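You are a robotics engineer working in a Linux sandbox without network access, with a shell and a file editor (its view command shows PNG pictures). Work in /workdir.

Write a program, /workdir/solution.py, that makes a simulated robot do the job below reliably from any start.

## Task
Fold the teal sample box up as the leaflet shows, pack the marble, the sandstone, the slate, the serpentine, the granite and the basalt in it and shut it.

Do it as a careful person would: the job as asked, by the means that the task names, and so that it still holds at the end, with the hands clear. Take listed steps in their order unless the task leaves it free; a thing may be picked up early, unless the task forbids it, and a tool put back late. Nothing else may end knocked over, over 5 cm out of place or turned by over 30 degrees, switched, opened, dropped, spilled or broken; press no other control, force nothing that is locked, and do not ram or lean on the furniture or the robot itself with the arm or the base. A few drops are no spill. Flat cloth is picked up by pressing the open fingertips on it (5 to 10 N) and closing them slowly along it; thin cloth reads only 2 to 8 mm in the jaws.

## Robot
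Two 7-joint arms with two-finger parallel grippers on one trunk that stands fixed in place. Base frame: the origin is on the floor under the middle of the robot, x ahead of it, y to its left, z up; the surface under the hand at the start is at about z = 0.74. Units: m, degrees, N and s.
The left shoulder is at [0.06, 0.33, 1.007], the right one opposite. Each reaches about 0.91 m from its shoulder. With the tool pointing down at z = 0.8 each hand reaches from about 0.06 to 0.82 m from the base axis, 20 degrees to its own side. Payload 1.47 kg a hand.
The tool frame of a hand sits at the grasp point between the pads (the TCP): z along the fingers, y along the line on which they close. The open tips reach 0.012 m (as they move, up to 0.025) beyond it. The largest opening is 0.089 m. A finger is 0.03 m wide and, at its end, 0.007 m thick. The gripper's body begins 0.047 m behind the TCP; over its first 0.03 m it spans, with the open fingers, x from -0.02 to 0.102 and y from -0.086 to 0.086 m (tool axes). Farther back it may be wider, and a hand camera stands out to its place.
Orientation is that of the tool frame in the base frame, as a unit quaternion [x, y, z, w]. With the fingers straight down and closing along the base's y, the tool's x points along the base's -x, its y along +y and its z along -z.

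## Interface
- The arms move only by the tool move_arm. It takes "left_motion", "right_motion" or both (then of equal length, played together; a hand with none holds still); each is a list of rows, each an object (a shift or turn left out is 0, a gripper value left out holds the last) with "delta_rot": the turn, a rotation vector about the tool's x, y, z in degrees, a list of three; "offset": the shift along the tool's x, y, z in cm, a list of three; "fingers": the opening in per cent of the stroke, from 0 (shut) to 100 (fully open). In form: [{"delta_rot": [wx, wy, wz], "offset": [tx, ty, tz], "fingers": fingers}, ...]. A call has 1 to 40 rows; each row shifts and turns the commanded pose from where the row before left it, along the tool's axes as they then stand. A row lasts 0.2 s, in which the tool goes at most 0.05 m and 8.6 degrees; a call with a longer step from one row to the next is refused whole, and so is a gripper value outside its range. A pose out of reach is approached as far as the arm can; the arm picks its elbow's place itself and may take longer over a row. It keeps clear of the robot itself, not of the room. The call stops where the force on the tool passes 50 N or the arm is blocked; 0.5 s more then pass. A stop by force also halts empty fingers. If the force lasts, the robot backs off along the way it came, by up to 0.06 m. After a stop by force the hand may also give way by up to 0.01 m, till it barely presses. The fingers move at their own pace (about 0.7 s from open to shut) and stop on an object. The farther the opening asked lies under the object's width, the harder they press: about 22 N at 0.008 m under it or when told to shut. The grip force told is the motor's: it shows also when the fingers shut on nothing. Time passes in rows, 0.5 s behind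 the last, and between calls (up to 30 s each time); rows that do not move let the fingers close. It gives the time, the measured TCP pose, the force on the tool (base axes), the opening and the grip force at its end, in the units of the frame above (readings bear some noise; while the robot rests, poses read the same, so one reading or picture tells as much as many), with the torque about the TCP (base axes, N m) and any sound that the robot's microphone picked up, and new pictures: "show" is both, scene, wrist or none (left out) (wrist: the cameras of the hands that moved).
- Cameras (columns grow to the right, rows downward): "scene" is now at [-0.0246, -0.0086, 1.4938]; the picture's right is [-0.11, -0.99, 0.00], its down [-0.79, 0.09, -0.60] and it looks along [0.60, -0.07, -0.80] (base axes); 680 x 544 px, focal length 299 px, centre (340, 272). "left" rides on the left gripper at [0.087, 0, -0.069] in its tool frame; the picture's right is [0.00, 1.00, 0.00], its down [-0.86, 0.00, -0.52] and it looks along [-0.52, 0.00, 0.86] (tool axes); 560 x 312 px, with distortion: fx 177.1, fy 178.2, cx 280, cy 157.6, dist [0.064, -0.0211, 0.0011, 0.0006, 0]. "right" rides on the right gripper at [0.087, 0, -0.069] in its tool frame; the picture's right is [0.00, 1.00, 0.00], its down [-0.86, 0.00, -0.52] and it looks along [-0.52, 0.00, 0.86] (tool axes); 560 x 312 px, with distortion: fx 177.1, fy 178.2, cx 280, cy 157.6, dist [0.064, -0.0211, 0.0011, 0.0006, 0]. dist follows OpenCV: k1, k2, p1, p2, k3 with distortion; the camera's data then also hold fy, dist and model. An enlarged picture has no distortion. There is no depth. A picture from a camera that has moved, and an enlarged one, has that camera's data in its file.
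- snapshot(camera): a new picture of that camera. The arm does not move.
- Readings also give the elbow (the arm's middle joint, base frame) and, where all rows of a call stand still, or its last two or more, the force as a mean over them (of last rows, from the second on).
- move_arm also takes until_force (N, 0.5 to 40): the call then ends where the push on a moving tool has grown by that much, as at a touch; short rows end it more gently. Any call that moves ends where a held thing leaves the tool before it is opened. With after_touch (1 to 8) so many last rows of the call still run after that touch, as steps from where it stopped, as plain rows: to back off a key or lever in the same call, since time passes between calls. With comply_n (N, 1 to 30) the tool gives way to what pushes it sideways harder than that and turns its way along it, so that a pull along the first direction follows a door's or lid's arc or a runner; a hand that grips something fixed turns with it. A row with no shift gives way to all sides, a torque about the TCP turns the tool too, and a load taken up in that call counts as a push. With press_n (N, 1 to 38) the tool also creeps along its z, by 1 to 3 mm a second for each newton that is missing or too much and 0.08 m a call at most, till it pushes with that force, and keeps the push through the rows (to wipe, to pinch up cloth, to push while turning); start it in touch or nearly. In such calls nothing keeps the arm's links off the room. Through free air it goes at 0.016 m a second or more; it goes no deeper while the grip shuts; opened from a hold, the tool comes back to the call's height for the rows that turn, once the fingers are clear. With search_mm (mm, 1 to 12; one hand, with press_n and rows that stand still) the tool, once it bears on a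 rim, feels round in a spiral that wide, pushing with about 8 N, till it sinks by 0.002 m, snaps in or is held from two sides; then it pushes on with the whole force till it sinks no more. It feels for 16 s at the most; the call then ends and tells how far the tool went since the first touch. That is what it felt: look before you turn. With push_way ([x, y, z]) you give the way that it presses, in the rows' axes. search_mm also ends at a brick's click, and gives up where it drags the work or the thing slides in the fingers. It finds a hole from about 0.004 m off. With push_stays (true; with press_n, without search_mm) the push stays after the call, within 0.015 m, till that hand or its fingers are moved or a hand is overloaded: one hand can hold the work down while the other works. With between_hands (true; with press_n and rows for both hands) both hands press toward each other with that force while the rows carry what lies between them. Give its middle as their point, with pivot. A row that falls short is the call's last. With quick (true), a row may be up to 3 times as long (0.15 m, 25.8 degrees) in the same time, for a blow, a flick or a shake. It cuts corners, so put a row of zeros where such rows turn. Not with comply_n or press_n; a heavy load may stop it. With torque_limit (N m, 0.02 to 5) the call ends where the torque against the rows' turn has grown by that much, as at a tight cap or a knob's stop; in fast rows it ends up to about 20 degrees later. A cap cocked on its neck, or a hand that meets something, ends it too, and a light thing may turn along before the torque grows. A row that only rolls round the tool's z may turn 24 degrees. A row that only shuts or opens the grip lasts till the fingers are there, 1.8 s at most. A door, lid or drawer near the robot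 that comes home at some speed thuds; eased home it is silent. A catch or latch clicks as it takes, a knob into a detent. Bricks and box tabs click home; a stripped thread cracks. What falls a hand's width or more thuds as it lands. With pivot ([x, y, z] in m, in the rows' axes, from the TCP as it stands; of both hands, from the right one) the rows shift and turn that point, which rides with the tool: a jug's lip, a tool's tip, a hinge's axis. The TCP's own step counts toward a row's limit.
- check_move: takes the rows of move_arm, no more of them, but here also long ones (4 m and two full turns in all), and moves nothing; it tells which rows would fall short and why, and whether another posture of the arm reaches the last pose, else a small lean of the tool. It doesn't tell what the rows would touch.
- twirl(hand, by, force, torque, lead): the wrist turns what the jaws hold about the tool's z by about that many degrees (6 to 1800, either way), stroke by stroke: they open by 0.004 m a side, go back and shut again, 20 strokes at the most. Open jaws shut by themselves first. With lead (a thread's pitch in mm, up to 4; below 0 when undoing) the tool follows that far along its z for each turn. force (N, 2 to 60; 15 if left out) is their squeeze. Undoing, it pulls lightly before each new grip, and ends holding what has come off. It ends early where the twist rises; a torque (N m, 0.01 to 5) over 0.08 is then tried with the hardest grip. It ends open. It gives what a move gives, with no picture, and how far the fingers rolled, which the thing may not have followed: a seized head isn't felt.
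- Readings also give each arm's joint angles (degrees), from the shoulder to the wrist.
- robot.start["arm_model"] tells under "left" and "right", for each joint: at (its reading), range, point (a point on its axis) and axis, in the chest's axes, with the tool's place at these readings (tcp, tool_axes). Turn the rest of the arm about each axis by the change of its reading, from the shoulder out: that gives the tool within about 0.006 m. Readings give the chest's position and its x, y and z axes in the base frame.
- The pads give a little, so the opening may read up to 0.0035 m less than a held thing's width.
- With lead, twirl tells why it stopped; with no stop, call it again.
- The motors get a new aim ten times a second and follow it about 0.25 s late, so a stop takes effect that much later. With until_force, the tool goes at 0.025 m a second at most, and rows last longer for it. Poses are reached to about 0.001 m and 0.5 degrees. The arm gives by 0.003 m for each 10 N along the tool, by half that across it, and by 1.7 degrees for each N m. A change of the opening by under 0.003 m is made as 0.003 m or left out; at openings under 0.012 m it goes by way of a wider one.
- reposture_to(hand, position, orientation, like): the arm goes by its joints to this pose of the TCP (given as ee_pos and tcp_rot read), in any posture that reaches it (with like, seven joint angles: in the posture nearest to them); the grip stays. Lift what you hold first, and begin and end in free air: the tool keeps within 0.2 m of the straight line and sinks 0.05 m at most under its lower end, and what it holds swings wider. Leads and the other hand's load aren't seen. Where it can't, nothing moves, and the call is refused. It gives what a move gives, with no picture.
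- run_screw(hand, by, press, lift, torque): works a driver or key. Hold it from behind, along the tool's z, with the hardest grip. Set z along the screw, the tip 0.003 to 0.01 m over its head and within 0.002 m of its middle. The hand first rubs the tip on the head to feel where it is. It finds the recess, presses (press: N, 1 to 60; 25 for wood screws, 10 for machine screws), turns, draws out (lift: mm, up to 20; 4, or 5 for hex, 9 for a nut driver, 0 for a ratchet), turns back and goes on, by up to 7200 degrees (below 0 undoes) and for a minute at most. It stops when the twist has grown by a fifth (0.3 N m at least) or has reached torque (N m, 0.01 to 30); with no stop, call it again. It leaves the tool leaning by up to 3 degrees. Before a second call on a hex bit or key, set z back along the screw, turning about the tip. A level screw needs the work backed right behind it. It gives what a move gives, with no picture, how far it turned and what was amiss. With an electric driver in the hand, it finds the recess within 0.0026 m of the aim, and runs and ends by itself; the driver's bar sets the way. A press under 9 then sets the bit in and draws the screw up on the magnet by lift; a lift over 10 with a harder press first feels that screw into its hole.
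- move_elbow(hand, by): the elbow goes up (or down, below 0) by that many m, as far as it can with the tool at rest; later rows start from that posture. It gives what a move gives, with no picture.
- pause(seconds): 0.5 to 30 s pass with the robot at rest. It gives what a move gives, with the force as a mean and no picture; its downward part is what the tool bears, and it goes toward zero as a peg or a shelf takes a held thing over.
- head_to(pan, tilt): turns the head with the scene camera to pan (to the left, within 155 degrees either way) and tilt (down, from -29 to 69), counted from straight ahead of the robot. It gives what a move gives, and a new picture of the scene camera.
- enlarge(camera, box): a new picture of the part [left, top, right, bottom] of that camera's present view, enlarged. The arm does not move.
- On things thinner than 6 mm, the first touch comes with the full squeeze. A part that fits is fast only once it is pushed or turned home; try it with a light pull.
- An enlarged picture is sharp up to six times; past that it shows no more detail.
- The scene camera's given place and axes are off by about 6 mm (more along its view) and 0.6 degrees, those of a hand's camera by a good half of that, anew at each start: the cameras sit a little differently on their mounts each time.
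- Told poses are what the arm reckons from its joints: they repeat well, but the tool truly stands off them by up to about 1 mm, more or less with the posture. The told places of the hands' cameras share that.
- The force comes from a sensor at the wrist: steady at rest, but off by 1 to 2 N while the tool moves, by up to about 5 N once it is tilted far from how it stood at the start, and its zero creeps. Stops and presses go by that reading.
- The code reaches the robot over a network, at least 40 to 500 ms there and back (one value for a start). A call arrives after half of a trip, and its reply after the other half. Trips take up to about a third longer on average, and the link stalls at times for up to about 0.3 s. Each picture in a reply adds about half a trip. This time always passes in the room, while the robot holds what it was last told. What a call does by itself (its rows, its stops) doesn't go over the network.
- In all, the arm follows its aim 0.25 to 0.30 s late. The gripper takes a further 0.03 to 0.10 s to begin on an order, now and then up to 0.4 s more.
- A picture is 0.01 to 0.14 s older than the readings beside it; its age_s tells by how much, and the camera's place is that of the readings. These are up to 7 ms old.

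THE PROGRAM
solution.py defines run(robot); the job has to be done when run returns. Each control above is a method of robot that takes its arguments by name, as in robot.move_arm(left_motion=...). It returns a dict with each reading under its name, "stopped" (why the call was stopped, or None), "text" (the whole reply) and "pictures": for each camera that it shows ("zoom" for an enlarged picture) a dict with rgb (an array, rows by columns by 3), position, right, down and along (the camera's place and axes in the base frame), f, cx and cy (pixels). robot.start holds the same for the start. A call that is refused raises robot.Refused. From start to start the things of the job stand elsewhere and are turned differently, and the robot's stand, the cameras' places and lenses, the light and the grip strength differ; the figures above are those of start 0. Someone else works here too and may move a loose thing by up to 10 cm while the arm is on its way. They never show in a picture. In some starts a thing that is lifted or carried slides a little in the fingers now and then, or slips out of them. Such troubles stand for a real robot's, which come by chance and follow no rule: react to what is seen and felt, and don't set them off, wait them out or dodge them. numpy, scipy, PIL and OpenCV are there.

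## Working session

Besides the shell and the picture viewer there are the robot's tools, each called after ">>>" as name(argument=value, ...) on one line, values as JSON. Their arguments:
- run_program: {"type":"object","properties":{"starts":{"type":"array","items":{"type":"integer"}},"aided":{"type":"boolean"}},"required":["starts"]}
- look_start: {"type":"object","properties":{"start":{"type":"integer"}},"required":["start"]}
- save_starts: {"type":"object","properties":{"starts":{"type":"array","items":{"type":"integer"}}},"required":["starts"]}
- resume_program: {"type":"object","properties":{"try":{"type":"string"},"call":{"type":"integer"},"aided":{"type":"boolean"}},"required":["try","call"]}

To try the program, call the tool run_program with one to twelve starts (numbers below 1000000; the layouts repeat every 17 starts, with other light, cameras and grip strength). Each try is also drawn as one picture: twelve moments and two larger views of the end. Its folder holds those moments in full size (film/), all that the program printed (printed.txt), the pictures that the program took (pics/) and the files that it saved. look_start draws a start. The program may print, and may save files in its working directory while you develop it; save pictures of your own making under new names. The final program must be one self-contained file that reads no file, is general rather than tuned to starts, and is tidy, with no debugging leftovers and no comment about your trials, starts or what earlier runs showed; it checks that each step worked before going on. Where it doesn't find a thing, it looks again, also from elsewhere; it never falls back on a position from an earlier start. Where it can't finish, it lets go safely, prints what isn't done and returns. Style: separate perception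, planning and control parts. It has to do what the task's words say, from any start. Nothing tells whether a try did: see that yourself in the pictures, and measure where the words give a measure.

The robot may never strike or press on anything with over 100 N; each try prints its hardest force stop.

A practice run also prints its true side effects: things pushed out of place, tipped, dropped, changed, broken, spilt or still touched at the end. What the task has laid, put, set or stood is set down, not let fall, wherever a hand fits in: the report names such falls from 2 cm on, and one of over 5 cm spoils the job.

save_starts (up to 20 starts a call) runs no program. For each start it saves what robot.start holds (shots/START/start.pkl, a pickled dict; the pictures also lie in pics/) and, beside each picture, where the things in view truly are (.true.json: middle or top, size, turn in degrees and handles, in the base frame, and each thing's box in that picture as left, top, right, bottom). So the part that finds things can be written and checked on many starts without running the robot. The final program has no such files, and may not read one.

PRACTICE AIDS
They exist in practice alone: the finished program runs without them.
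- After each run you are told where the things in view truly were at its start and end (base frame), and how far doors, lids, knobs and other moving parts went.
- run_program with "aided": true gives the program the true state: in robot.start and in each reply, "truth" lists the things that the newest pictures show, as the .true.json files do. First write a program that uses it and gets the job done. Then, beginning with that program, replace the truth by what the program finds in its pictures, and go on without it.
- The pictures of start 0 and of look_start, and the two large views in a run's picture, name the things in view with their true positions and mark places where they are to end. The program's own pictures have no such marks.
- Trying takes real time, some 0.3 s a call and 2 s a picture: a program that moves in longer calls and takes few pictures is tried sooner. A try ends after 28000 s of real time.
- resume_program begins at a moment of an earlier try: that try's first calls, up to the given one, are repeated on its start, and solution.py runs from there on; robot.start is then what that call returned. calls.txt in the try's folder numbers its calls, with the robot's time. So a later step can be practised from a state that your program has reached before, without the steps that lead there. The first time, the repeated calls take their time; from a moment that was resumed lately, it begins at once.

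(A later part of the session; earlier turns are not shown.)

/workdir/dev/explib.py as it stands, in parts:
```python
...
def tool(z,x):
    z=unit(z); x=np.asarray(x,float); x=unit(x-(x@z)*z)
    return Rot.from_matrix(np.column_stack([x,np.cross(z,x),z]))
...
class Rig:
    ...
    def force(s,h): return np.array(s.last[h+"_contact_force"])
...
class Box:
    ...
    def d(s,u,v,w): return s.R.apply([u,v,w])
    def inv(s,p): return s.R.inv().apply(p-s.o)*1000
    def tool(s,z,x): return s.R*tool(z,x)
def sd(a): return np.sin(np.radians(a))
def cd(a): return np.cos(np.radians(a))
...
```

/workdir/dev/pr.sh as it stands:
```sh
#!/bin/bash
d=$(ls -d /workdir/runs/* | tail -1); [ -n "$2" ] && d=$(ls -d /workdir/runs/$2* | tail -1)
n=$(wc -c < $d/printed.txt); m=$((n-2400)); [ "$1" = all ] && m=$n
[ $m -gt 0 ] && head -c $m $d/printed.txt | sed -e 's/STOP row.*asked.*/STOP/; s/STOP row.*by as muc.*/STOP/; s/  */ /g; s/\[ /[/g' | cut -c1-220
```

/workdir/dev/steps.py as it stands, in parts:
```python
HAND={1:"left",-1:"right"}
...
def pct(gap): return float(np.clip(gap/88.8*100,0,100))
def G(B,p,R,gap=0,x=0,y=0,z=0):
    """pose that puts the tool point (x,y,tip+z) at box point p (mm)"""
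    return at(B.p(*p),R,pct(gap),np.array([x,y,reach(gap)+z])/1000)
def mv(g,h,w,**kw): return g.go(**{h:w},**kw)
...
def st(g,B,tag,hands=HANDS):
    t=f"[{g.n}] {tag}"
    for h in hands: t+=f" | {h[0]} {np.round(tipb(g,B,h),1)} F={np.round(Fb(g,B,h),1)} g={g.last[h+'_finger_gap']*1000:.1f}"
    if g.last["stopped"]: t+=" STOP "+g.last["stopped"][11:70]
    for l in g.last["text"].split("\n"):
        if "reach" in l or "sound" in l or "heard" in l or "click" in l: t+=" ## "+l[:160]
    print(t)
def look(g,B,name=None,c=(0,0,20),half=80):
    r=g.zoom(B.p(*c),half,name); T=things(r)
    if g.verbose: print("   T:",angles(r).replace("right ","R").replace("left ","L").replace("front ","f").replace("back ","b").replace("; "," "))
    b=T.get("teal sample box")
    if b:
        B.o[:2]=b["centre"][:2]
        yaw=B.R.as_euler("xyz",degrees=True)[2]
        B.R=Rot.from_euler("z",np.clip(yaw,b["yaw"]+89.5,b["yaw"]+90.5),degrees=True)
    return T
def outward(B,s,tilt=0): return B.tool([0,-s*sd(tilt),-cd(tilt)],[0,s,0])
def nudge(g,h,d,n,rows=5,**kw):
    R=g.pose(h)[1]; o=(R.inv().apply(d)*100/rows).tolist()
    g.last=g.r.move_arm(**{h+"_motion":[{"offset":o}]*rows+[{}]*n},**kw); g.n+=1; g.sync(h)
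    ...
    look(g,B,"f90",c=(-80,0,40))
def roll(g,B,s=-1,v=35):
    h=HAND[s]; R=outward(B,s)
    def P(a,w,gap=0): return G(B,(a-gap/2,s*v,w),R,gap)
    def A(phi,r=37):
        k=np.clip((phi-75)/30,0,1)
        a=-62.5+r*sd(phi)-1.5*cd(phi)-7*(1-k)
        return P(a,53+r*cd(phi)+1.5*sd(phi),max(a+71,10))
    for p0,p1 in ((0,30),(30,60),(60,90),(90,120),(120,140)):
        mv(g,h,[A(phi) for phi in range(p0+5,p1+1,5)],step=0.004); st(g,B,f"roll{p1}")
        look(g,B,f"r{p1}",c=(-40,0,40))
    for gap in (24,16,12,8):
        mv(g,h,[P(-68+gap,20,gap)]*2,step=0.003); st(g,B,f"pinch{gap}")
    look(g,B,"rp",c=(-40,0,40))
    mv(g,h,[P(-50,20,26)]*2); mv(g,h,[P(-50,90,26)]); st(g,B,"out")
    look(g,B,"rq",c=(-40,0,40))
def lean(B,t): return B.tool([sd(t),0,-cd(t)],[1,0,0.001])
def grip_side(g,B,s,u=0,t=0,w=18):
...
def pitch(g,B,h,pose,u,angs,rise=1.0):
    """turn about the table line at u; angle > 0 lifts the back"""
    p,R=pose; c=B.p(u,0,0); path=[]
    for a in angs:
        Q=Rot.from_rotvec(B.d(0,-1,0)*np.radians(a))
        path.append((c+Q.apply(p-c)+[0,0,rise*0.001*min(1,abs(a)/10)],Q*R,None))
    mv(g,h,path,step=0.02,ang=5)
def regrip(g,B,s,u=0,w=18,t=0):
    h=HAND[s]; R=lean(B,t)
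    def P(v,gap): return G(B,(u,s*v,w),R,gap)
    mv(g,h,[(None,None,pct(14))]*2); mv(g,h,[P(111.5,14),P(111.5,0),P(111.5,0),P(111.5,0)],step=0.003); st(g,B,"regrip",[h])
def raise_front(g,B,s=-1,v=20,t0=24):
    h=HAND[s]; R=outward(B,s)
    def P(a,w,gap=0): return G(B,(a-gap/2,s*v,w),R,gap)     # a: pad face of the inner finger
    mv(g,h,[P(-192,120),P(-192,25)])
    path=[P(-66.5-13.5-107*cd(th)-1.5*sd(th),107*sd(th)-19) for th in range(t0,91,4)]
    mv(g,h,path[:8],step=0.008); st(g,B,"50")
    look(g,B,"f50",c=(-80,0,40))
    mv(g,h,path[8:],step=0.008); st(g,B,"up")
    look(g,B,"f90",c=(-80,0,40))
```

View /workdir/v/m.png

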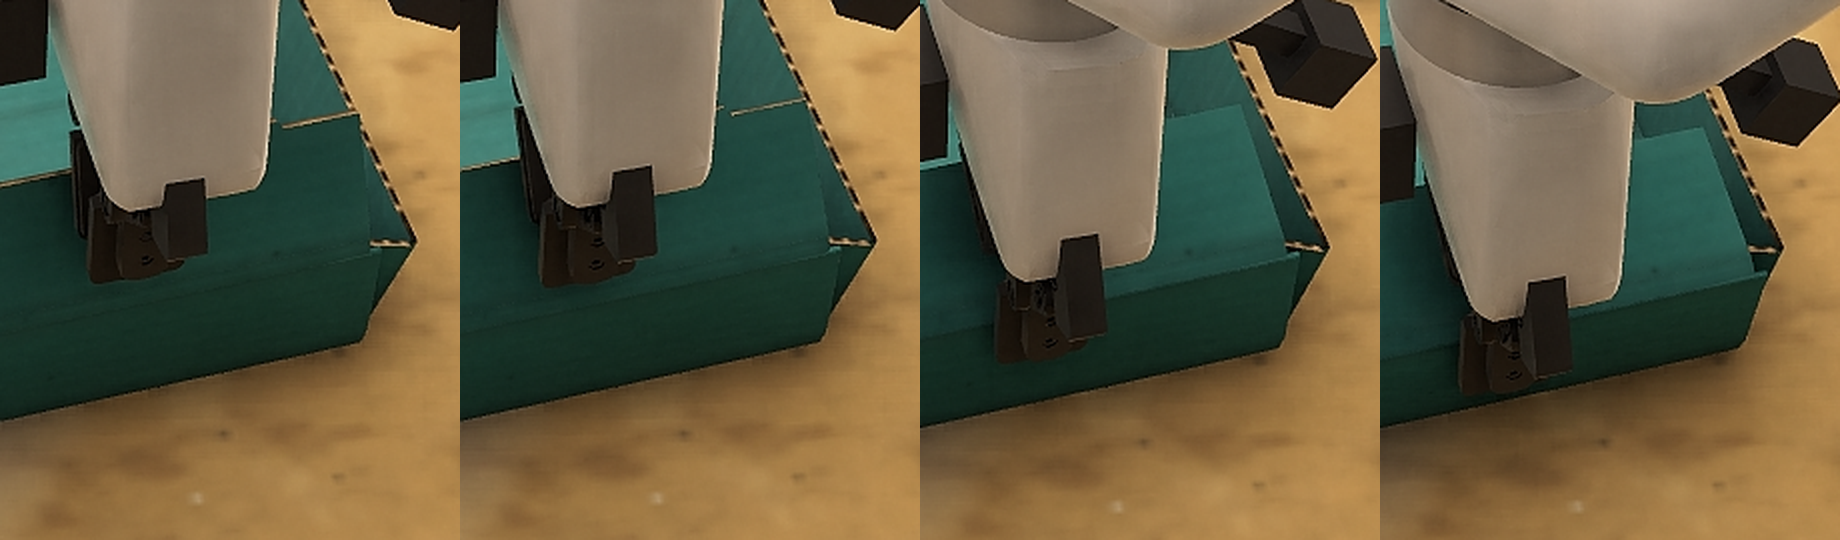

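```bash
cd /workdir; python3 - <<'E'
s=open('dev/steps.py').read()
s=s.replace('''    b=T.get("teal sample box")
    if b:
        B.o''','''    for k in getattr(g,"watch",()):
        x=T.get("teal sample box "+k)
        if x: print("      ",k,np.round(B.inv(np.array(x["centre"]))),"pivot",np.round(B.inv(np.array(x["pivot"]))))
    b=T.get("teal sample box")
    if b and b["tilt"]<3:
        B.o''')
i=s.index("def roll("); j=s.index("def lean(")
s=s[:i]+'''def roll(g,B,s=-1,v=35,back=2):
    h=HAND[s]; R=outward(B,s)
    def P(a,w,gap=0): return G(B,(a-gap/2,s*v,w),R,gap)
    def A(phi,r=37):
        k=np.clip((phi-75)/30,0,1)
        a=-62.5-back+r*sd(phi)-1.5*cd(phi)-7*(1-k)
        return P(a,53+r*cd(phi)+1.5*sd(phi),max(a+71,10))
    for p0,p1 in ((0,60),(60,90),(90,120),(120,140)):
        mv(g,h,[A(phi) for phi in range(p0+5,p1+1,5)],step=0.004); st(g,B,f"roll{p1}",[h])
        look(g,B,f"r{p1}",c=(-40,0,40))
    for gap in (16,8):
        mv(g,h,[P(-68+gap,20,gap)]*2,step=0.003); st(g,B,f"pinch{gap}",[h])
    look(g,B,"rp",c=(-40,0,40))
    mv(g,h,[P(-50,20,26)]*2); mv(g,h,[P(-50,90,26)]); st(g,B,"out",[h])
    look(g,B,"rq",c=(-40,0,40))
'''+s[j:]
s=s.replace('''; st(g,B,"50")
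    look(g,B,"f50",c=(-80,0,40))
    mv(g,h,path[8:],step=0.008); st(g,B,"up")
    look(g,B,"f90",c=(-80,0,40))''','''; mv(g,h,path[8:],step=0.008); st(g,B,"up",[h])''')
open('dev/steps.py','w').write(s)
E
cat > dev/e10.py <<'E'
def main(g):
    B=Box([0.534,-0.091],6.4)
    mv(g,"right",[G(B,(-150,-260,150),outward(B,-1))])
    pose=g.cmd["left"]
    pitch(g,B,"left",pose,-66.5,range(5,56,5)); g.r.pause(seconds=1.5)
    pitch(g,B,"left",pose,-66.5,range(50,-1,-5)); look(g,B); regrip(g,B,1); look(g,B)
    g.watch=("front wall","wall top","inner wall")
    raise_front(g,B); roll(g,B,v=20)
E
cat dev/explib.py dev/kin.py dev/steps.py dev/e10.py > solution.py
```

```text
(no output)
```

>>> resume_program(try="024_start0", call=62, aided=true)

```text
start 0: the program ran to its end; ended at 210 s after 27 calls; force stops 0; side effects: samplebox inner is still touched; samplebox left side is still touched; picture: runs/025_start0/film.png
truly, at the start (base frame, m): teal sample box middle [0.529, -0.088, 0.741], turned -84.0 degrees; marble middle [0.521, 0.16, 0.75], turned -40.0 degrees; teal sample box inside top [0.531, -0.088, 0.743], turned -84.0 degrees; sandstone middle [0.584, -0.371, 0.75], turned -15.0 degrees; slate middle [0.697, -0.277, 0.75], turned 101.0 degrees; serpentine middle [0.545, 0.295, 0.75], turned 49.0 degrees; granite middle [0.441, 0.14, 0.75], turned 69.0 degrees; basalt middle [0.435, -0.288, 0.75], turned -105.0 degrees; teal sample box left front ear middle [0.422, 0.038, 0.741], turned to -0.0 degrees (shut 90.0, open 0.0); teal sample box left side middle [0.514, 0.048, 0.741], turned to 0.0 degrees (shut 90.0, open 0.0); teal sample box right side middle [0.545, -0.224, 0.741], turned to 0.0 degrees (shut 90.0, open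 0.0); teal sample box right back ear middle [0.636, -0.214, 0.741], turned to 0.0 degrees (shut 90.0, open 0.0); teal sample box right front ear middle [0.453, -0.234, 0.741], turned to -0.0 degrees (shut 90.0, open 0.0); teal sample box left back ear middle [0.605, 0.059, 0.741], turned to 0.0 degrees (shut 90.0, open 0.0); teal sample box front wall middle [0.438, -0.098, 0.741], turned to -0.0 degrees (shut 90.0, open 0.0); teal sample box wall top middle [0.409, -0.102, 0.741], turned to -0.0 degrees (shut 90.0, open 0.0)
truly, at the end (base frame, m): teal sample box middle [0.535, -0.092, 0.742], turned -84.0 degrees; marble middle [0.521, 0.16, 0.75], turned -40.0 degrees; teal sample box inside top [0.537, -0.092, 0.743], turned -84.0 degrees; sandstone middle [0.584, -0.371, 0.75], turned -15.0 degrees; slate middle [0.697, -0.277, 0.75], turned 101.0 degrees; serpentine middle [0.545, 0.295, 0.75], turned 49.0 degrees; granite middle [0.441, 0.14, 0.75], turned 69.0 degrees; basalt middle [0.435, -0.288, 0.75], turned -105.0 degrees; teal sample box left side middle [0.523, 0.019, 0.767], turned to 89.9 degrees (shut 90.0, open 0.0); teal sample box inner wall middle [0.459, -0.101, 0.818], turned to 1.8 degrees (shut 90.0, open 0.0); teal sample box left front ear middle [0.465, -0.017, 0.767], turned to 94.4 degrees (shut 90.0, open 0.0); teal sample box wall top middle [0.449, -0.102, 0.792], turned to 42.2 degrees (shut 90.0, open 0.0); teal sample box left back ear middle [0.612, 0.035, 0.767], turned to -12.4 degrees (shut 90.0, open 0.0); teal sample box front wall middle [0.459, -0.101, 0.765], turned to 65.7 degrees (shut 90.0, open 0.0); teal sample box right front ear middle [0.484, -0.183, 0.77], turned to 93.0 degrees (shut 90.0, open 0.0); teal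 sample box right side middle [0.548, -0.205, 0.767], turned to 85.2 degrees (shut 90.0, open 0.0)
truly, parts that move: teal sample box left front ear turns from 90 (shut) to 0 (open) degrees: -0 at the start, -27.9 to 160.8 on the way, 94.4 at the end; teal sample box left side turns from 90 (shut) to 0 (open) degrees: 0 at the start, 0 to 146.9 on the way, 89.9 at the end; teal sample box right side turns from 90 (shut) to 0 (open) degrees: 0 at the start, 0 to 146.7 on the way, 85.2 at the end; teal sample box right back ear turns from 90 (shut) to 0 (open) degrees: 0 at the start, -27.9 to 0.1 on the way, -12.4 at the end; teal sample box right front ear turns from 90 (shut) to 0 (open) degrees: -0 at the start, -27.9 to 160.7 on the way, 93 at the end; teal sample box left back ear turns from 90 (shut) to 0 (open) degrees: 0 at the start, -27.9 to 0.1 on the way, -12.4 at the end; teal sample box front wall turns from 90 (shut) to 0 (open) degrees: -0 at the start, -0 to 91.3 on the way, 65.7 at the end; teal sample box wall top turns from 90 (shut) to 0 (open) degrees: -0 at the start, -0 to 71.4 on the way, 42.2 at the end
6 bwall=-0.0 wall top=1.2 inner wall=1.2 Llid wing=0.1 box=[0.535, -0.092, 0.742] -84.0 tilt 0
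[11] up | r [-84.3 -20.9  88.2] F=[-2.   0.3  0.4] g=0.0
[12] roll60 | r [-53.7 -20.8  75.8] F=[-2.5 -0.7  4. ] g=32.9
   T: Lside=89.9 inner wall=13.1 wall top=19.7 Lfear=96.0 fwall=90.7 Lbear=-12.4 Rfear=93.6 Rside=84.5 box=[0.538, -0.092, 0.741] -82.0 tilt 0
       front wall [-63.  -1.  27.] pivot [-63.  -1.   2.]
       wall top [-62.  -1.  56.] pivot [-63.  -1.  52.]
       inner wall [-46.  -1.  80.] pivot [-61.  -1.  59.]
[14] roll90 | r [-48.3 -20.   58.6] F=[-1.4  0.4  5.1] g=43.2
   T: Lside=89.8 inner wall=13.2 wall top=36.1 fwall=90.8 Lfear=98.1 Rfear=94.7 Lbear=-12.4 Rside=84.5 box=[0.538, -0.092, 0.741] -82.0 tilt 0
       front wall [-67.  -0.  27.] pivot [-67.  -0.   2.]
       wall top [-65.  -1.  55.] pivot [-67.  -0.  52.]
       inner wall [-43.  -0.  74.] pivot [-63.   0.  58.]
[16] roll120 | r [-49.9 -19.7  42.2] F=[-6.2 -1.  10.6] g=44.4
   T: Lside=89.6 inner wall=11.4 wall top=47.5 fwall=91.3 Lfear=111.7 Rfear=101.5 Lbear=-12.4 Rside=84.3 box=[0.538, -0.092, 0.741] -82.0 tilt 0
       front wall [-65.   1.  27.] pivot [-66.   1.   1.]
       wall top [-63.   0.  55.] pivot [-65.   1.  52.]
       inner wall [-38.   0.  69.] pivot [-60.  -0.  57.]
[18] roll140 | r [-50.7 -19.1  37.9] F=[-4.2 -1.6 18.4] g=41.5
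   T: Lside=89.7 wall top=52.7 inner wall=11.1 fwall=91.2 Lfear=109.9 Rfear=100.3 Lbear=-12.4 Rside=84.3 box=[0.539, -0.091, 0.742] -82.0 tilt 0
       front wall [-64.   0.  27.] pivot [-65.   1.   1.]
       wall top [-62.   0.  55.] pivot [-64.   0.  52.]
       inner wall [-36.   1.  67.] pivot [-58.   1.  56.]
[20] pinch16 | r [-55.4 -19.5  30.1] F=[-2.8 -1.3 14.5] g=38.4
[21] pinch8 | r [-59.1 -19.5  28.6] F=[-1.  -1.  12.6] g=33.1
   T: Lside=89.8 wall top=71.3 inner wall=10.1 fwall=87.8 Rfear=94.5 Lfear=94.4 Lbear=-12.4 Rside=85.1 box=[0.539, -0.091, 0.742] -82.0 tilt 0
       front wall [-68.  -0.  27.] pivot [-67.  -0.   1.]
       wall top [-66.  -0.  54.] pivot [-69.  -0.  52.]
       inner wall [-38.   0.  60.] pivot [-63.  -1.  55.]
   (left the tool) 0
[25] out | r [-63.9 -19.6  90.1] F=[-0.5 -0.7  0.4] g=26.0
   T: Lside=89.9 inner wall=1.8 Lfear=94.4 wall top=42.2 Lbear=-12.4 fwall=65.7 Rfear=93.0 Rside=85.2 box=[0.535, -0.092, 0.742] -84.0 tilt 0
       front wall [-81.   1.  25.] pivot [-71.   0.   2.]
       wall top [-91.   1.  52.] pivot [-92.   1.  48.]
       inner wall [-81.   1.  78.] pivot [-90.   1.  55.]
```

```bash
cd /workdir; dev/pr.sh
```

```text
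 T: Lside=89.7 Lfear=93.3 Lbear=-12.4 bwall=1.7 fwall=24.0 wall top=1.3 Llid wing=0.1 inner wall=1.3 box=[0.535, -0.092, 0.743] -84.0 tilt 2
[7] regrip | l [-0.5 111.9 17.4] F=[-0.4 0.7 0.3] g=2.9
 T: Lside=89.9 Lfear=93.3 Lbear=-12.4 fwall=23.6 bwall=-0.0 wall top=1.2 inner wall=1.2 Llid wing=0.1 box=[0.535, -0.092, 0.742] -84.0 tilt 0
[11] 
```

```bash
cd /workdir; cat > dev/e10.py <<'E'
def main(g):
    for c in ("left","right"):
        r=g.r.snapshot(camera=c); Image.fromarray(r["pictures"][c]["rgb"]).resize((1120,624),Image.LANCZOS).save(c+".png")
E
cat dev/explib.py dev/kin.py dev/steps.py dev/e10.py > solution.py; sed -n '76,80p' runs/025_start0/calls.txt
```

```text
76 191.5 s enlarge
77 194.7 s move_arm
78 195.0 s enlarge
79 197.4 s move_arm
80 197.7 s enlarge
```

>>> resume_program(try="025_start0", call=78, aided=true)

```text
start 0: the program ran to its end; ended at 197 s after 2 calls; force stops 0; side effects: samplebox left side is still touched; samplebox inner is still touched; picture: runs/026_start0/film.png
truly, at the start (base frame, m): teal sample box middle [0.529, -0.088, 0.741], turned -84.0 degrees; marble middle [0.521, 0.16, 0.75], turned -40.0 degrees; teal sample box inside top [0.531, -0.088, 0.743], turned -84.0 degrees; sandstone middle [0.584, -0.371, 0.75], turned -15.0 degrees; slate middle [0.697, -0.277, 0.75], turned 101.0 degrees; serpentine middle [0.545, 0.295, 0.75], turned 49.0 degrees; granite middle [0.441, 0.14, 0.75], turned 69.0 degrees; basalt middle [0.435, -0.288, 0.75], turned -105.0 degrees; teal sample box left front ear middle [0.422, 0.038, 0.741], turned to -0.0 degrees (shut 90.0, open 0.0); teal sample box left side middle [0.514, 0.048, 0.741], turned to 0.0 degrees (shut 90.0, open 0.0); teal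 sample box right side middle [0.545, -0.224, 0.741], turned to 0.0 degrees (shut 90.0, open 0.0); teal sample box right back ear middle [0.636, -0.214, 0.741], turned to 0.0 degrees (shut 90.0, open 0.0); teal sample box right front ear middle [0.453, -0.234, 0.741], turned to -0.0 degrees (shut 90.0, open 0.0); teal sample box left back ear middle [0.605, 0.059, 0.741], turned to 0.0 degrees (shut 90.0, open 0.0); teal sample box front wall middle [0.438, -0.098, 0.741], turned to -0.0 degrees (shut 90.0, open 0.0); teal sample box wall top middle [0.409, -0.102, 0.741], turned to -0.0 degrees (shut 90.0, open 0.0)
truly, at the end (base frame, m): teal sample box middle [0.538, -0.092, 0.741], turned -82.0 degrees; marble middle [0.521, 0.16, 0.75], turned -40.0 degrees; teal sample box inside top [0.539, -0.092, 0.743], turned -82.0 degrees; sandstone middle [0.584, -0.371, 0.75], turned -15.0 degrees; slate middle [0.697, -0.277, 0.75], turned 101.0 degrees; serpentine middle [0.545, 0.295, 0.75], turned 49.0 degrees; granite middle [0.441, 0.14, 0.75], turned 69.0 degrees; basalt middle [0.435, -0.288, 0.75], turned -105.0 degrees; teal sample box left side middle [0.523, 0.018, 0.767], turned to 89.8 degrees (shut 90.0, open 0.0); teal sample box inner wall middle [0.495, -0.098, 0.814], turned to 13.2 degrees (shut 90.0, open 0.0); teal sample box wall top middle [0.474, -0.101, 0.795], turned to 36.2 degrees (shut 90.0, open 0.0); teal sample box front wall middle [0.472, -0.101, 0.767], turned to 90.8 degrees (shut 90.0, open 0.0); teal sample box left front ear middle [0.468, -0.018, 0.767], turned to 98.1 degrees (shut 90.0, open 0.0); teal sample box right front ear middle [0.488, -0.184, 0.77], turned to 94.7 degrees (shut 90.0, open 0.0); teal sample box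 left back ear middle [0.612, 0.036, 0.767], turned to -12.4 degrees (shut 90.0, open 0.0); teal sample box right side middle [0.552, -0.205, 0.767], turned to 84.5 degrees (shut 90.0, open 0.0)
truly, parts that move: teal sample box left front ear turns from 90 (shut) to 0 (open) degrees: -0 at the start, -0 to 98.1 on the way, 98.1 at the end; teal sample box left side turns from 90 (shut) to 0 (open) degrees: 0 at the start, 0 to 90 on the way, 89.8 at the end; teal sample box right side turns from 90 (shut) to 0 (open) degrees: 0 at the start, 0 to 84.7 on the way, 84.5 at the end; teal sample box right back ear turns from 90 (shut) to 0 (open) degrees: 0 at the start, 0 to 0 on the way, 0 at the end; teal sample box right front ear turns from 90 (shut) to 0 (open) degrees: -0 at the start, -0 to 94.7 on the way, 94.7 at the end; teal sample box left back ear turns from 90 (shut) to 0 (open) degrees: 0 at the start, -12.5 to 0 on the way, -12.4 at the end; teal sample box front wall turns from 90 (shut) to 0 (open) degrees: -0 at the start, -0 to 90.8 on the way, 90.8 at the end; teal sample box wall top turns from 90 (shut) to 0 (open) degrees: -0 at the start, -0 to 36.2 on the way, 36.2 at the end
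```

```bash
cd /workdir; python3 - <<'E'
from PIL import Image
R='runs/026_start0/'
W=Image.new('RGB',(1120,1248))
for i,n in enumerate(('left','right')): W.paste(Image.open(R+n+'.png'),(0,624*i))
W.save('v/m.png')
E
```

```text
(no output)
```

View /workdir/v/m.png

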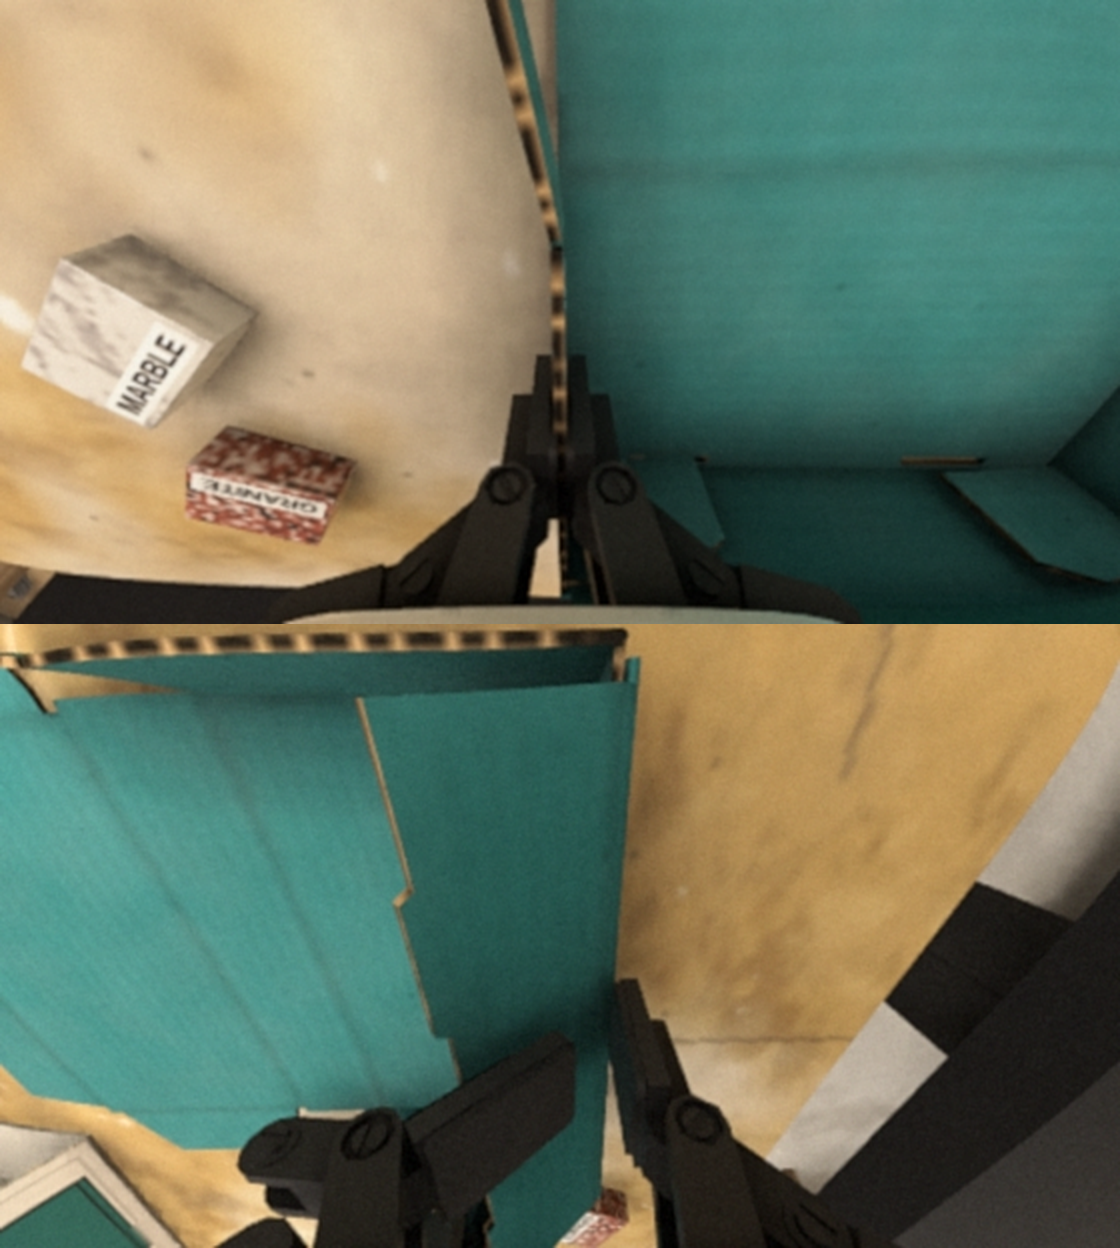

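```bash
cd /workdir
python3 - <<'E'
s=open('dev/steps.py').read()
i=s.index("def roll("); j=s.index("def lean(")
s=s[:i]+'''SHUT=np.array([(7,0),(-7,0),(13.5,8),(-13.5,8)])
def inner_pt(phi,r):
    a1=min(90,phi-min(12,phi/2)); n=np.array([-cd(phi),sd(phi)])
    return np.array([-66.5+7.5*sd(a1)+r*sd(phi),52+7.5*cd(a1)+r*cd(phi)])+1.5*n,n
def roll1(g,B,s=-1,v=0,top=105):
    h=HAND[s]; R=outward(B,s)
    def A(phi):
        c,n=inner_pt(phi,30+6*min(1,phi/90)); c=c+n*(SHUT@-n).max()-[4*np.clip((phi-50)/40,0,1),0]
        return G(B,(c[0],s*v,c[1]),R)
    for p0,p1 in ((0,75),(75,top)):
        mv(g,h,[A(phi) for phi in range(p0+5,p1+1,5)],step=0.004); st(g,B,f"roll{p1}",[h]); look(g,B)
    g.r.pause(seconds=2)
    mv(g,h,[A(phi) for phi in range(top-15,30,-15)]+[G(B,(-80,s*v,115),R),G(B,(-130,s*v,115),R)],step=0.015); look(g,B,"r1",c=(-40,0,40))
def tongs(B,s,v,O,I):
    O=np.array(O,float); I=np.array(I,float); d=I-O; gap=np.hypot(*d); d/=gap; c=(O+I)/2
    return G(B,(c[0],s*v,c[1]),B.tool([d[1],0,-d[0]],[0,s,0]),gap)
def roll2(g,B,s=-1,v=0):
    h=HAND[s]; T=lambda O,I: tongs(B,s,v,O,I); e=np.array([1,1])*0.7071
    def W(O,gap=84): return T(O,np.array(O)+gap*e)
    mv(g,h,[W((-150,75)),W((-108,32))]); mv(g,h,[W((-95,38)),W((-80,43)),W((-69,44))],step=0.005); st(g,B,"up",[h]); look(g,B,"r2",c=(-40,0,40))
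    def A(phi):
        I,n=inner_pt(phi,np.interp(phi,[50,120,180],[40,35,33]))
        return T((-69,min(I[1],np.interp(phi,[60,120],[44,36]))),I)
    mv(g,h,[W((-69,44),70),W((-69,44),60)],step=0.005)
    for p0,p1 in ((45,90),(90,120),(120,155)):
        mv(g,h,[A(phi) for phi in range(p0+5,p1+1,5)],step=0.004,ang=4); st(g,B,f"tongs{p1}",[h]); look(g,B,f"t{p1}",c=(-40,0,40))
    R=outward(B,s)
    def P(a,w,gap=0): return G(B,(a-gap/2,s*v,w),R,gap)
    for gap in (16,8):
        mv(g,h,[P(-68+gap,20,gap)]*2,step=0.003); st(g,B,f"pinch{gap}",[h]); print(g.last["text"][-300:])
    look(g,B,"rp",c=(-40,0,40))
    mv(g,h,[P(-50,20,26)]*2); mv(g,h,[P(-50,90,26)]); st(g,B,"out",[h])
    look(g,B,"rq",c=(-40,0,40))
'''+s[j:]
open('dev/steps.py','w').write(s)
E
sed -n '68,73p' runs/025_start0/calls.txt | tr '\n' ';'
cat > dev/e10.py <<'E'
def main(g):
    B=Box([0.535,-0.092],6.4)
    raise_front(g,B,v=0); roll1(g,B); roll2(g,B)
E
cat dev/explib.py dev/kin.py dev/steps.py dev/e10.py > solution.py
```

```text
68 173.6 s enlarge;69 175.2 s move_arm;70 177.7 s move_arm;71 178.0 s enlarge;72 181.6 s move_arm;73 184.3 s move_arm;
```

>>> resume_program(try="025_start0", call=71, aided=true)

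```text
start 0: the program ran to its end; ended at 229 s after 27 calls; force stops 0; side effects: samplebox front is still touched; samplebox inner is still touched; samplebox left side is still touched; picture: runs/027_start0/film.png
truly, at the start (base frame, m): teal sample box middle [0.529, -0.088, 0.741], turned -84.0 degrees; marble middle [0.521, 0.16, 0.75], turned -40.0 degrees; teal sample box inside top [0.531, -0.088, 0.743], turned -84.0 degrees; sandstone middle [0.584, -0.371, 0.75], turned -15.0 degrees; slate middle [0.697, -0.277, 0.75], turned 101.0 degrees; serpentine middle [0.545, 0.295, 0.75], turned 49.0 degrees; granite middle [0.441, 0.14, 0.75], turned 69.0 degrees; basalt middle [0.435, -0.288, 0.75], turned -105.0 degrees; teal sample box left front ear middle [0.422, 0.038, 0.741], turned to -0.0 degrees (shut 90.0, open 0.0); teal sample box left side middle [0.514, 0.048, 0.741], turned to 0.0 degrees (shut 90.0, open 0.0); teal sample box right side middle [0.545, -0.224, 0.741], turned to 0.0 degrees (shut 90.0, open 0.0); teal sample box right back ear middle [0.636, -0.214, 0.741], turned to 0.0 degrees (shut 90.0, open 0.0); teal sample box right front ear middle [0.453, -0.234, 0.741], turned to -0.0 degrees (shut 90.0, open 0.0); teal sample box left back ear middle [0.605, 0.059, 0.741], turned to 0.0 degrees (shut 90.0, open 0.0); teal sample box front wall middle [0.438, -0.098, 0.741], turned to -0.0 degrees (shut 90.0, open 0.0); teal sample box wall top middle [0.409, -0.102, 0.741], turned to -0.0 degrees (shut 90.0, open 0.0)
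truly, at the end (base frame, m): teal sample box middle [0.523, -0.11, 0.791], turned -85.0 degrees; marble middle [0.521, 0.16, 0.75], turned -40.0 degrees; teal sample box inside top [0.525, -0.109, 0.792], turned -85.0 degrees; sandstone middle [0.584, -0.371, 0.75], turned -15.0 degrees; slate middle [0.697, -0.277, 0.75], turned 101.0 degrees; serpentine middle [0.545, 0.295, 0.75], turned 49.0 degrees; granite middle [0.441, 0.14, 0.75], turned 69.0 degrees; basalt middle [0.435, -0.288, 0.75], turned -105.0 degrees; teal sample box inner wall middle [0.469, -0.096, 0.844], turned to 57.2 degrees (shut 90.0, open 0.0); teal sample box left side middle [0.516, 0.003, 0.779], turned to 92.0 degrees (shut 90.0, open 0.0); teal sample box wall top middle [0.442, -0.098, 0.846], turned to 61.1 degrees (shut 90.0, open 0.0); teal sample box front wall middle [0.449, -0.106, 0.821], turned to 65.1 degrees (shut 90.0, open 0.0); teal sample box left front ear middle [0.456, -0.028, 0.794], turned to 89.4 degrees (shut 90.0, open 0.0); teal sample box right front ear middle [0.469, -0.182, 0.849], turned to 88.1 degrees (shut 90.0, open 0.0); teal sample box left back ear middle [0.606, 0.014, 0.766], turned to -13.1 degrees (shut 90.0, open 0.0); teal sample box right side middle [0.535, -0.206, 0.852], turned to 89.9 degrees (shut 90.0, open 0.0)
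truly, parts that move: teal sample box left front ear turns from 90 (shut) to 0 (open) degrees: -0 at the start, -0 to 108.2 on the way, 89.4 at the end; teal sample box left side turns from 90 (shut) to 0 (open) degrees: 0 at the start, 0 to 92 on the way, 92 at the end; teal sample box right side turns from 90 (shut) to 0 (open) degrees: 0 at the start, 0 to 90.4 on the way, 89.9 at the end; teal sample box right back ear turns from 90 (shut) to 0 (open) degrees: 0 at the start, 0 to 0 on the way, 0 at the end; teal sample box right front ear turns from 90 (shut) to 0 (open) degrees: -0 at the start, -0 to 100.3 on the way, 88.1 at the end; teal sample box left back ear turns from 90 (shut) to 0 (open) degrees: 0 at the start, -13.1 to 0 on the way, -13.1 at the end; teal sample box front wall turns from 90 (shut) to 0 (open) degrees: -0 at the start, -0 to 91.2 on the way, 65.1 at the end; teal sample box wall top turns from 90 (shut) to 0 (open) degrees: -0 at the start, -0 to 91.3 on the way, 61.1 at the end
] up | r [-86.   -0.   88.1] F=[-1.9 -0.5  0.1] g=0.0
[4] roll75 | r [-29.5   1.2  70.2] F=[-4.2  0.1  3.5] g=0.0
   T: Lside=89.9 inner wall=12.7 wall top=52.3 Lfear=108.2 fwall=91.2 Lbear=-12.4 Rfear=100.3 Rside=84.3 box=[0.54, -0.091, 0.741] -82.0 tilt 0
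[7] roll105 | r [-27.8   3.1  59.1] F=[-15.   -2.5  24.7] g=0.0
   T: Lside=90.0 inner wall=9.3 wall top=75.8 fwall=87.6 Lfear=94.4 Lbear=-12.4 Rfear=94.5 Rside=86.0 box=[0.544, -0.089, 0.741] -81.0 tilt 0
   T: Lside=89.9 Lfear=94.4 inner wall=1.3 Lbear=-12.4 wall top=42.0 fwall=51.3 Rfear=93.0 bwall=-0.3 box=[0.535, -0.092, 0.742] -84.0 tilt 0
[12] up | r [-40.5  -0.1  74.3] F=[-3.3 -2.8  1.6] g=84.4
   T: inner wall=1.3 Lside=89.9 wall top=41.8 fwall=82.5 Lfear=94.4 Lbear=-12.4 Rfear=92.9 Rside=85.8 box=[0.537, -0.092, 0.742] -83.0 tilt 0
[15] tongs90 | r [-46.4  -0.3  52.7] F=[-2.5 -2.5  7.7] g=58.0
   T: inner wall=8.8 Lside=89.9 wall top=75.2 fwall=81.2 Lfear=94.4 Lbear=-12.4 Rfear=92.9 Rside=85.8 box=[0.536, -0.092, 0.742] -83.0 tilt 0
[17] tongs120 | r [-46.8  -0.2  43.8] F=[-1.  -2.3  9.3] g=56.9
   T: inner wall=11.4 Lside=90.0 wall top=91.3 fwall=80.4 Lfear=94.4 Rfear=92.6 Lbear=-12.4 Rside=89.5 box=[0.536, -0.092, 0.742] -83.0 tilt 0
[19] tongs155 | r [-49.1   0.3  35.5] F=[ 5.4 -2.1 13.4] g=55.6
   T: inner wall=29.1 Lside=90.8 wall top=84.0 fwall=80.6 Lfear=93.4 Rfear=91.2 Lbear=-12.4 Rside=90.4 box=[0.534, -0.092, 0.742] -84.0 tilt 0
[21] pinch16 | r [-50.7   0.3  32.6] F=[ 9.6 -1.8 10.3] g=54.8
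ngles: [-121.8, -19.8, 150.5, 126.3, 16.3, 36.1, 101.2]
right_elbow: [0.157, -0.2231, 1.2668]
right joints allow a turn about the tool's z of: [100.0, -280.0]
chest position: [-0.0002, 0.0001, 1.0072]
chest axes: [[1.0, 0.0, 0.0001], [0.0, 1.0, 0.0], [-0.0001, 0.0, 1.0]]
head pan, tilt: [-6.4, 52.8]
[22] pinch8 | r [-55.5  -0.3  30.2] F=[10.7 -1.1  6.6] g=53.6
 angles: [-121.1, -19.5, 150.1, 127.3, 16.1, 35.6, 102.0]
right_elbow: [0.155, -0.223, 1.268]
right joints allow a turn about the tool's z of: [100.0, -280.0]
chest position: [-0.0002, 0.0001, 1.0072]
chest axes: [[1.0, 0.0, 0.0001], [0.0, 1.0, 0.0], [-0.0001, 0.0, 1.0]]
head pan, tilt: [-6.4, 52.8]
   T: inner wall=45.2 Lside=90.3 wall top=75.0 fwall=80.8 Lfear=89.1 Rfear=89.2 Lbear=-12.4 Rside=90.4 box=[0.527, -0.095, 0.741] -85.0 tilt 0
[25] out | r [-60.2   2.7  89.9] F=[ 11.9   7.9 -13. ] g=54.4
   T: inner wall=57.2 Lside=92.0 wall top=61.1 fwall=65.1 Lfear=89.4 Rfear=88.1 Lbear=-13.1 Rside=89.9 box=[0.523, -0.11, 0.791] -85.0 tilt 20
```

```bash
cd /workdir; dev/pr.sh
```

```text
[3] up | r [-86. -0. 88.1] F=[-1.9 -0.5 0.1] g=0.0
[4] roll75 | r [-29.5 1.2 70.2] F=[-4.2 0.
```

```bash
cd /workdir
python3 - <<'E'
s=open('dev/steps.py').read()
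s=s.replace("def look(g,B,name=None,c=(0,0,20),half=80):","def look(g,B,name=None,c=(0,0,20),half=80,up=True):").replace('if b and b["tilt"]<3:','if up and b and b["tilt"]<3:')
s=s.replace('''.replace("; "," "))''','''.replace("; "," ").replace("wall top","top").replace("inner wall","inner").replace("lid wing","wing"))''')
s=s.replace('''        if "reach" in l or "sound" in l or "heard" in l or "click" in l: t+=" ## "+l[:160]
    print(t)
def look''','''        if "reach" in l or "sound" in l.lower() or "heard" in l or "click" in l or "micro" in l: t+=" ## "+l[:160]
    print(t)
def look''')
i=s.index("def roll1("); j=s.index("def tongs(")
s=s[:i]+'''def roll1(g,B,s=-1,v=0,stops=(75,105,135,160,180),leave=False):
    h=HAND[s]; R=outward(B,s)
    def A(phi):
        c,n=inner_pt(phi,30+6*min(1,phi/90)); c=c+n*(SHUT@-n).max()-[2*np.clip((phi-50)/40,0,1),0]
        return G(B,(c[0],s*v,c[1]),R)
    for p0,p1 in zip((0,)+stops,stops):
        mv(g,h,[A(phi) for phi in range(p0+5,p1+1,5)],step=0.004); st(g,B,f"roll{p1}"); look(g,B,f"r{p1}",up=False)
    if not leave: return
    g.r.pause(seconds=2)
    mv(g,h,[A(phi) for phi in range(stops[-1]-15,30,-15)]+[G(B,(-80,s*v,115),R),G(B,(-130,s*v,115),R)],step=0.015); look(g,B,"r1",c=(-40,0,40))
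'''+s[j:]
s=s.replace('''    mv(g,h,[(None,None,pct(14))]*2); mv(g,h,[P(111.5,14),P(111.5,0)''','''    mv(g,h,[(None,None,pct(14))]*2); mv(g,h,[P(111.5,14)],step=0.01); mv(g,h,[P(111.5,0)''')
open('dev/steps.py','w').write(s)
E
cat > dev/e10.py <<'E'
def main(g):
    B=Box([0.535,-0.092],6.4)
    regrip(g,B,1,u=38); look(g,B)
    raise_front(g,B,v=-5); roll1(g,B,v=-5)
E
cat dev/explib.py dev/kin.py dev/steps.py dev/e10.py > solution.py
```

```text
(no output)
```

>>> resume_program(try="025_start0", call=71, aided=true)

```text
start 0: the program ran to its end; ended at 211 s after 18 calls; force stops 0; side effects: samplebox left side is still touched; samplebox inner is still touched; picture: runs/028_start0/film.png
truly, at the start (base frame, m): teal sample box middle [0.529, -0.088, 0.741], turned -84.0 degrees; marble middle [0.521, 0.16, 0.75], turned -40.0 degrees; teal sample box inside top [0.531, -0.088, 0.743], turned -84.0 degrees; sandstone middle [0.584, -0.371, 0.75], turned -15.0 degrees; slate middle [0.697, -0.277, 0.75], turned 101.0 degrees; serpentine middle [0.545, 0.295, 0.75], turned 49.0 degrees; granite middle [0.441, 0.14, 0.75], turned 69.0 degrees; basalt middle [0.435, -0.288, 0.75], turned -105.0 degrees; teal sample box left front ear middle [0.422, 0.038, 0.741], turned to -0.0 degrees (shut 90.0, open 0.0); teal sample box left side middle [0.514, 0.048, 0.741], turned to 0.0 degrees (shut 90.0, open 0.0); teal sample box right side middle [0.545, -0.224, 0.741], turned to 0.0 degrees (shut 90.0, open 0.0); teal sample box right back ear middle [0.636, -0.214, 0.741], turned to 0.0 degrees (shut 90.0, open 0.0); teal sample box right front ear middle [0.453, -0.234, 0.741], turned to -0.0 degrees (shut 90.0, open 0.0);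 teal sample box left back ear middle [0.605, 0.059, 0.741], turned to 0.0 degrees (shut 90.0, open 0.0); teal sample box front wall middle [0.438, -0.098, 0.741], turned to -0.0 degrees (shut 90.0, open 0.0); teal sample box wall top middle [0.409, -0.102, 0.741], turned to -0.0 degrees (shut 90.0, open 0.0)
truly, at the end (base frame, m): teal sample box middle [0.533, -0.094, 0.741], turned -84.0 degrees; marble middle [0.521, 0.16, 0.75], turned -40.0 degrees; teal sample box inside top [0.535, -0.094, 0.743], turned -84.0 degrees; sandstone middle [0.584, -0.371, 0.75], turned -15.0 degrees; slate middle [0.697, -0.277, 0.75], turned 101.0 degrees; serpentine middle [0.545, 0.295, 0.75], turned 49.0 degrees; granite middle [0.441, 0.14, 0.75], turned 69.0 degrees; basalt middle [0.435, -0.288, 0.75], turned -105.0 degrees; teal sample box inner wall middle [0.483, -0.099, 0.769], turned to 60.2 degrees (shut 90.0, open 0.0); teal sample box wall top middle [0.469, -0.101, 0.792], turned to 97.5 degrees (shut 90.0, open 0.0); teal sample box front wall middle [0.466, -0.101, 0.767], turned to 88.8 degrees (shut 90.0, open 0.0); teal sample box left side middle [0.521, 0.017, 0.767], turned to 90.0 degrees (shut 90.0, open 0.0); teal sample box left back ear middle [0.611, 0.033, 0.767], turned to -12.4 degrees (shut 90.0, open 0.0); teal sample box left front ear middle [0.461, -0.019, 0.767], turned to 89.5 degrees (shut 90.0, open 0.0); teal sample box right front ear middle [0.479, -0.182, 0.767], turned to 89.5 degrees (shut 90.0, open 0.0); teal sample box right side middle [0.545, -0.205, 0.767], turned to 90.0 degrees (shut 90.0, open 0.0)
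truly, parts that move: teal sample box left front ear turns from 90 (shut) to 0 (open) degrees: -0 at the start, -0 to 108.8 on the way, 89.5 at the end; teal sample box left side turns from 90 (shut) to 0 (open) degrees: 0 at the start, 0 to 90 on the way, 90 at the end; teal sample box right side turns from 90 (shut) to 0 (open) degrees: 0 at the start, 0 to 90 on the way, 90 at the end; teal sample box right back ear turns from 90 (shut) to 0 (open) degrees: 0 at the start, 0 to 0 on the way, 0 at the end; teal sample box right front ear turns from 90 (shut) to 0 (open) degrees: -0 at the start, -0 to 100.5 on the way, 89.5 at the end; teal sample box left back ear turns from 90 (shut) to 0 (open) degrees: 0 at the start, -12.4 to 0 on the way, -12.4 at the end; teal sample box front wall turns from 90 (shut) to 0 (open) degrees: -0 at the start, -0 to 91.2 on the way, 88.8 at the end; teal sample box wall top turns from 90 (shut) to 0 (open) degrees: -0 at the start, -0 to 97.5 on the way, 97.5 at the end
[3] regrip | l [ 38.2 111.1  18.3] F=[-0.3  0.2  2.7] g=2.9
   T: Lside=89.8 Lbear=-12.4 Lfear=93.3 bwall=0.0 Lwing=0.1 fwall=23.5 lid=-0.0 top=1.2 box=[0.535, -0.093, 0.741] -84.0 tilt 0
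[8] up | r [-85.9   5.1  88.7] F=[-2.  -1.2  0.9] g=0.0
[9] roll75 | l [ 39.7 112.6  18.4] F=[3.5 0.6 2.2] g=3.2 | r [-28.8   5.7  70.4] F=[-3.8 -1.1  3.3] g=0.0
   T: inner=12.8 Lside=89.8 top=53.3 Lbear=-12.4 fwall=91.2 Lfear=108.8 Rfear=100.5 bwall=0.0 box=[0.539, -0.093, 0.741] -82.0 tilt 0
[11] roll105 | l [ 39.7 112.6  18.4] F=[4.  0.1 1.4] g=3.2 | r [-24.1   6.1  54.2] F=[-5.7 -1.3 12.1] g=0.0
   T: inner=30.8 Lside=89.8 top=63.6 Lbear=-12.4 fwall=91.1 Lfear=107.7 Rfear=99.9 bwall=0.0 box=[0.539, -0.093, 0.741] -82.0 tilt 0
[13] roll135 | l [ 38.  111.7  18.2] F=[ 1.7 -0.2  1.4] g=3.2 | r [-27.3   5.9  36.1] F=[0.6 0.4 5.2] g=0.0
   T: inner=46.5 top=79.8 Lside=89.7 fwall=90.3 Lbear=-12.4 Lfear=94.4 Rfear=93.3 Rside=88.2 box=[0.536, -0.094, 0.741] -83.0 tilt 0
[15] roll160 | l [ 37.5 111.6  18.2] F=[-1.9 -0.1  4.1] g=3.2 | r [-32.4   5.6  28.8] F=[3.7 0.6 6.3] g=0.0
   T: inner=45.2 top=95.8 Lside=89.8 fwall=88.3 Lbear=-12.4 Lfear=89.6 Rfear=89.9 Rside=89.8 box=[0.535, -0.094, 0.741] -83.0 tilt 0
[17] roll180 | l [ 36.8 111.7  18.1] F=[-3.4 -0.5  4.7] g=2.9 | r [-38.4   6.4  24.5] F=[5.3 0.3 8. ] g=0.0
   T: inner=59.8 top=97.5 fwall=88.8 Lside=90.0 Lbear=-12.4 Lfear=89.5 Rfear=89.5 Rside=90.0 box=[0.533, -0.094, 0.741] -84.0 tilt 0
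```

```bash
cd /workdir; cat > dev/e10.py <<'E'
def main(g):
    B=Box([0.535,-0.093],6.4)
    for k in range(6):
        nudge(g,"right",B.d(-0.004,0,0),0,rows=3); st(g,B,"push"); look(g,B,f"p{k}",up=False)
        if "click" in g.last["text"] or abs(g.force("right")[0])>22: break
    print(g.last["text"][:400])
E
cat dev/explib.py dev/kin.py dev/steps.py dev/e10.py > solution.py; tail -2 runs/028_start0/calls.txt
```

```text
88 210.2 s move_arm
89 210.6 s enlarge
```

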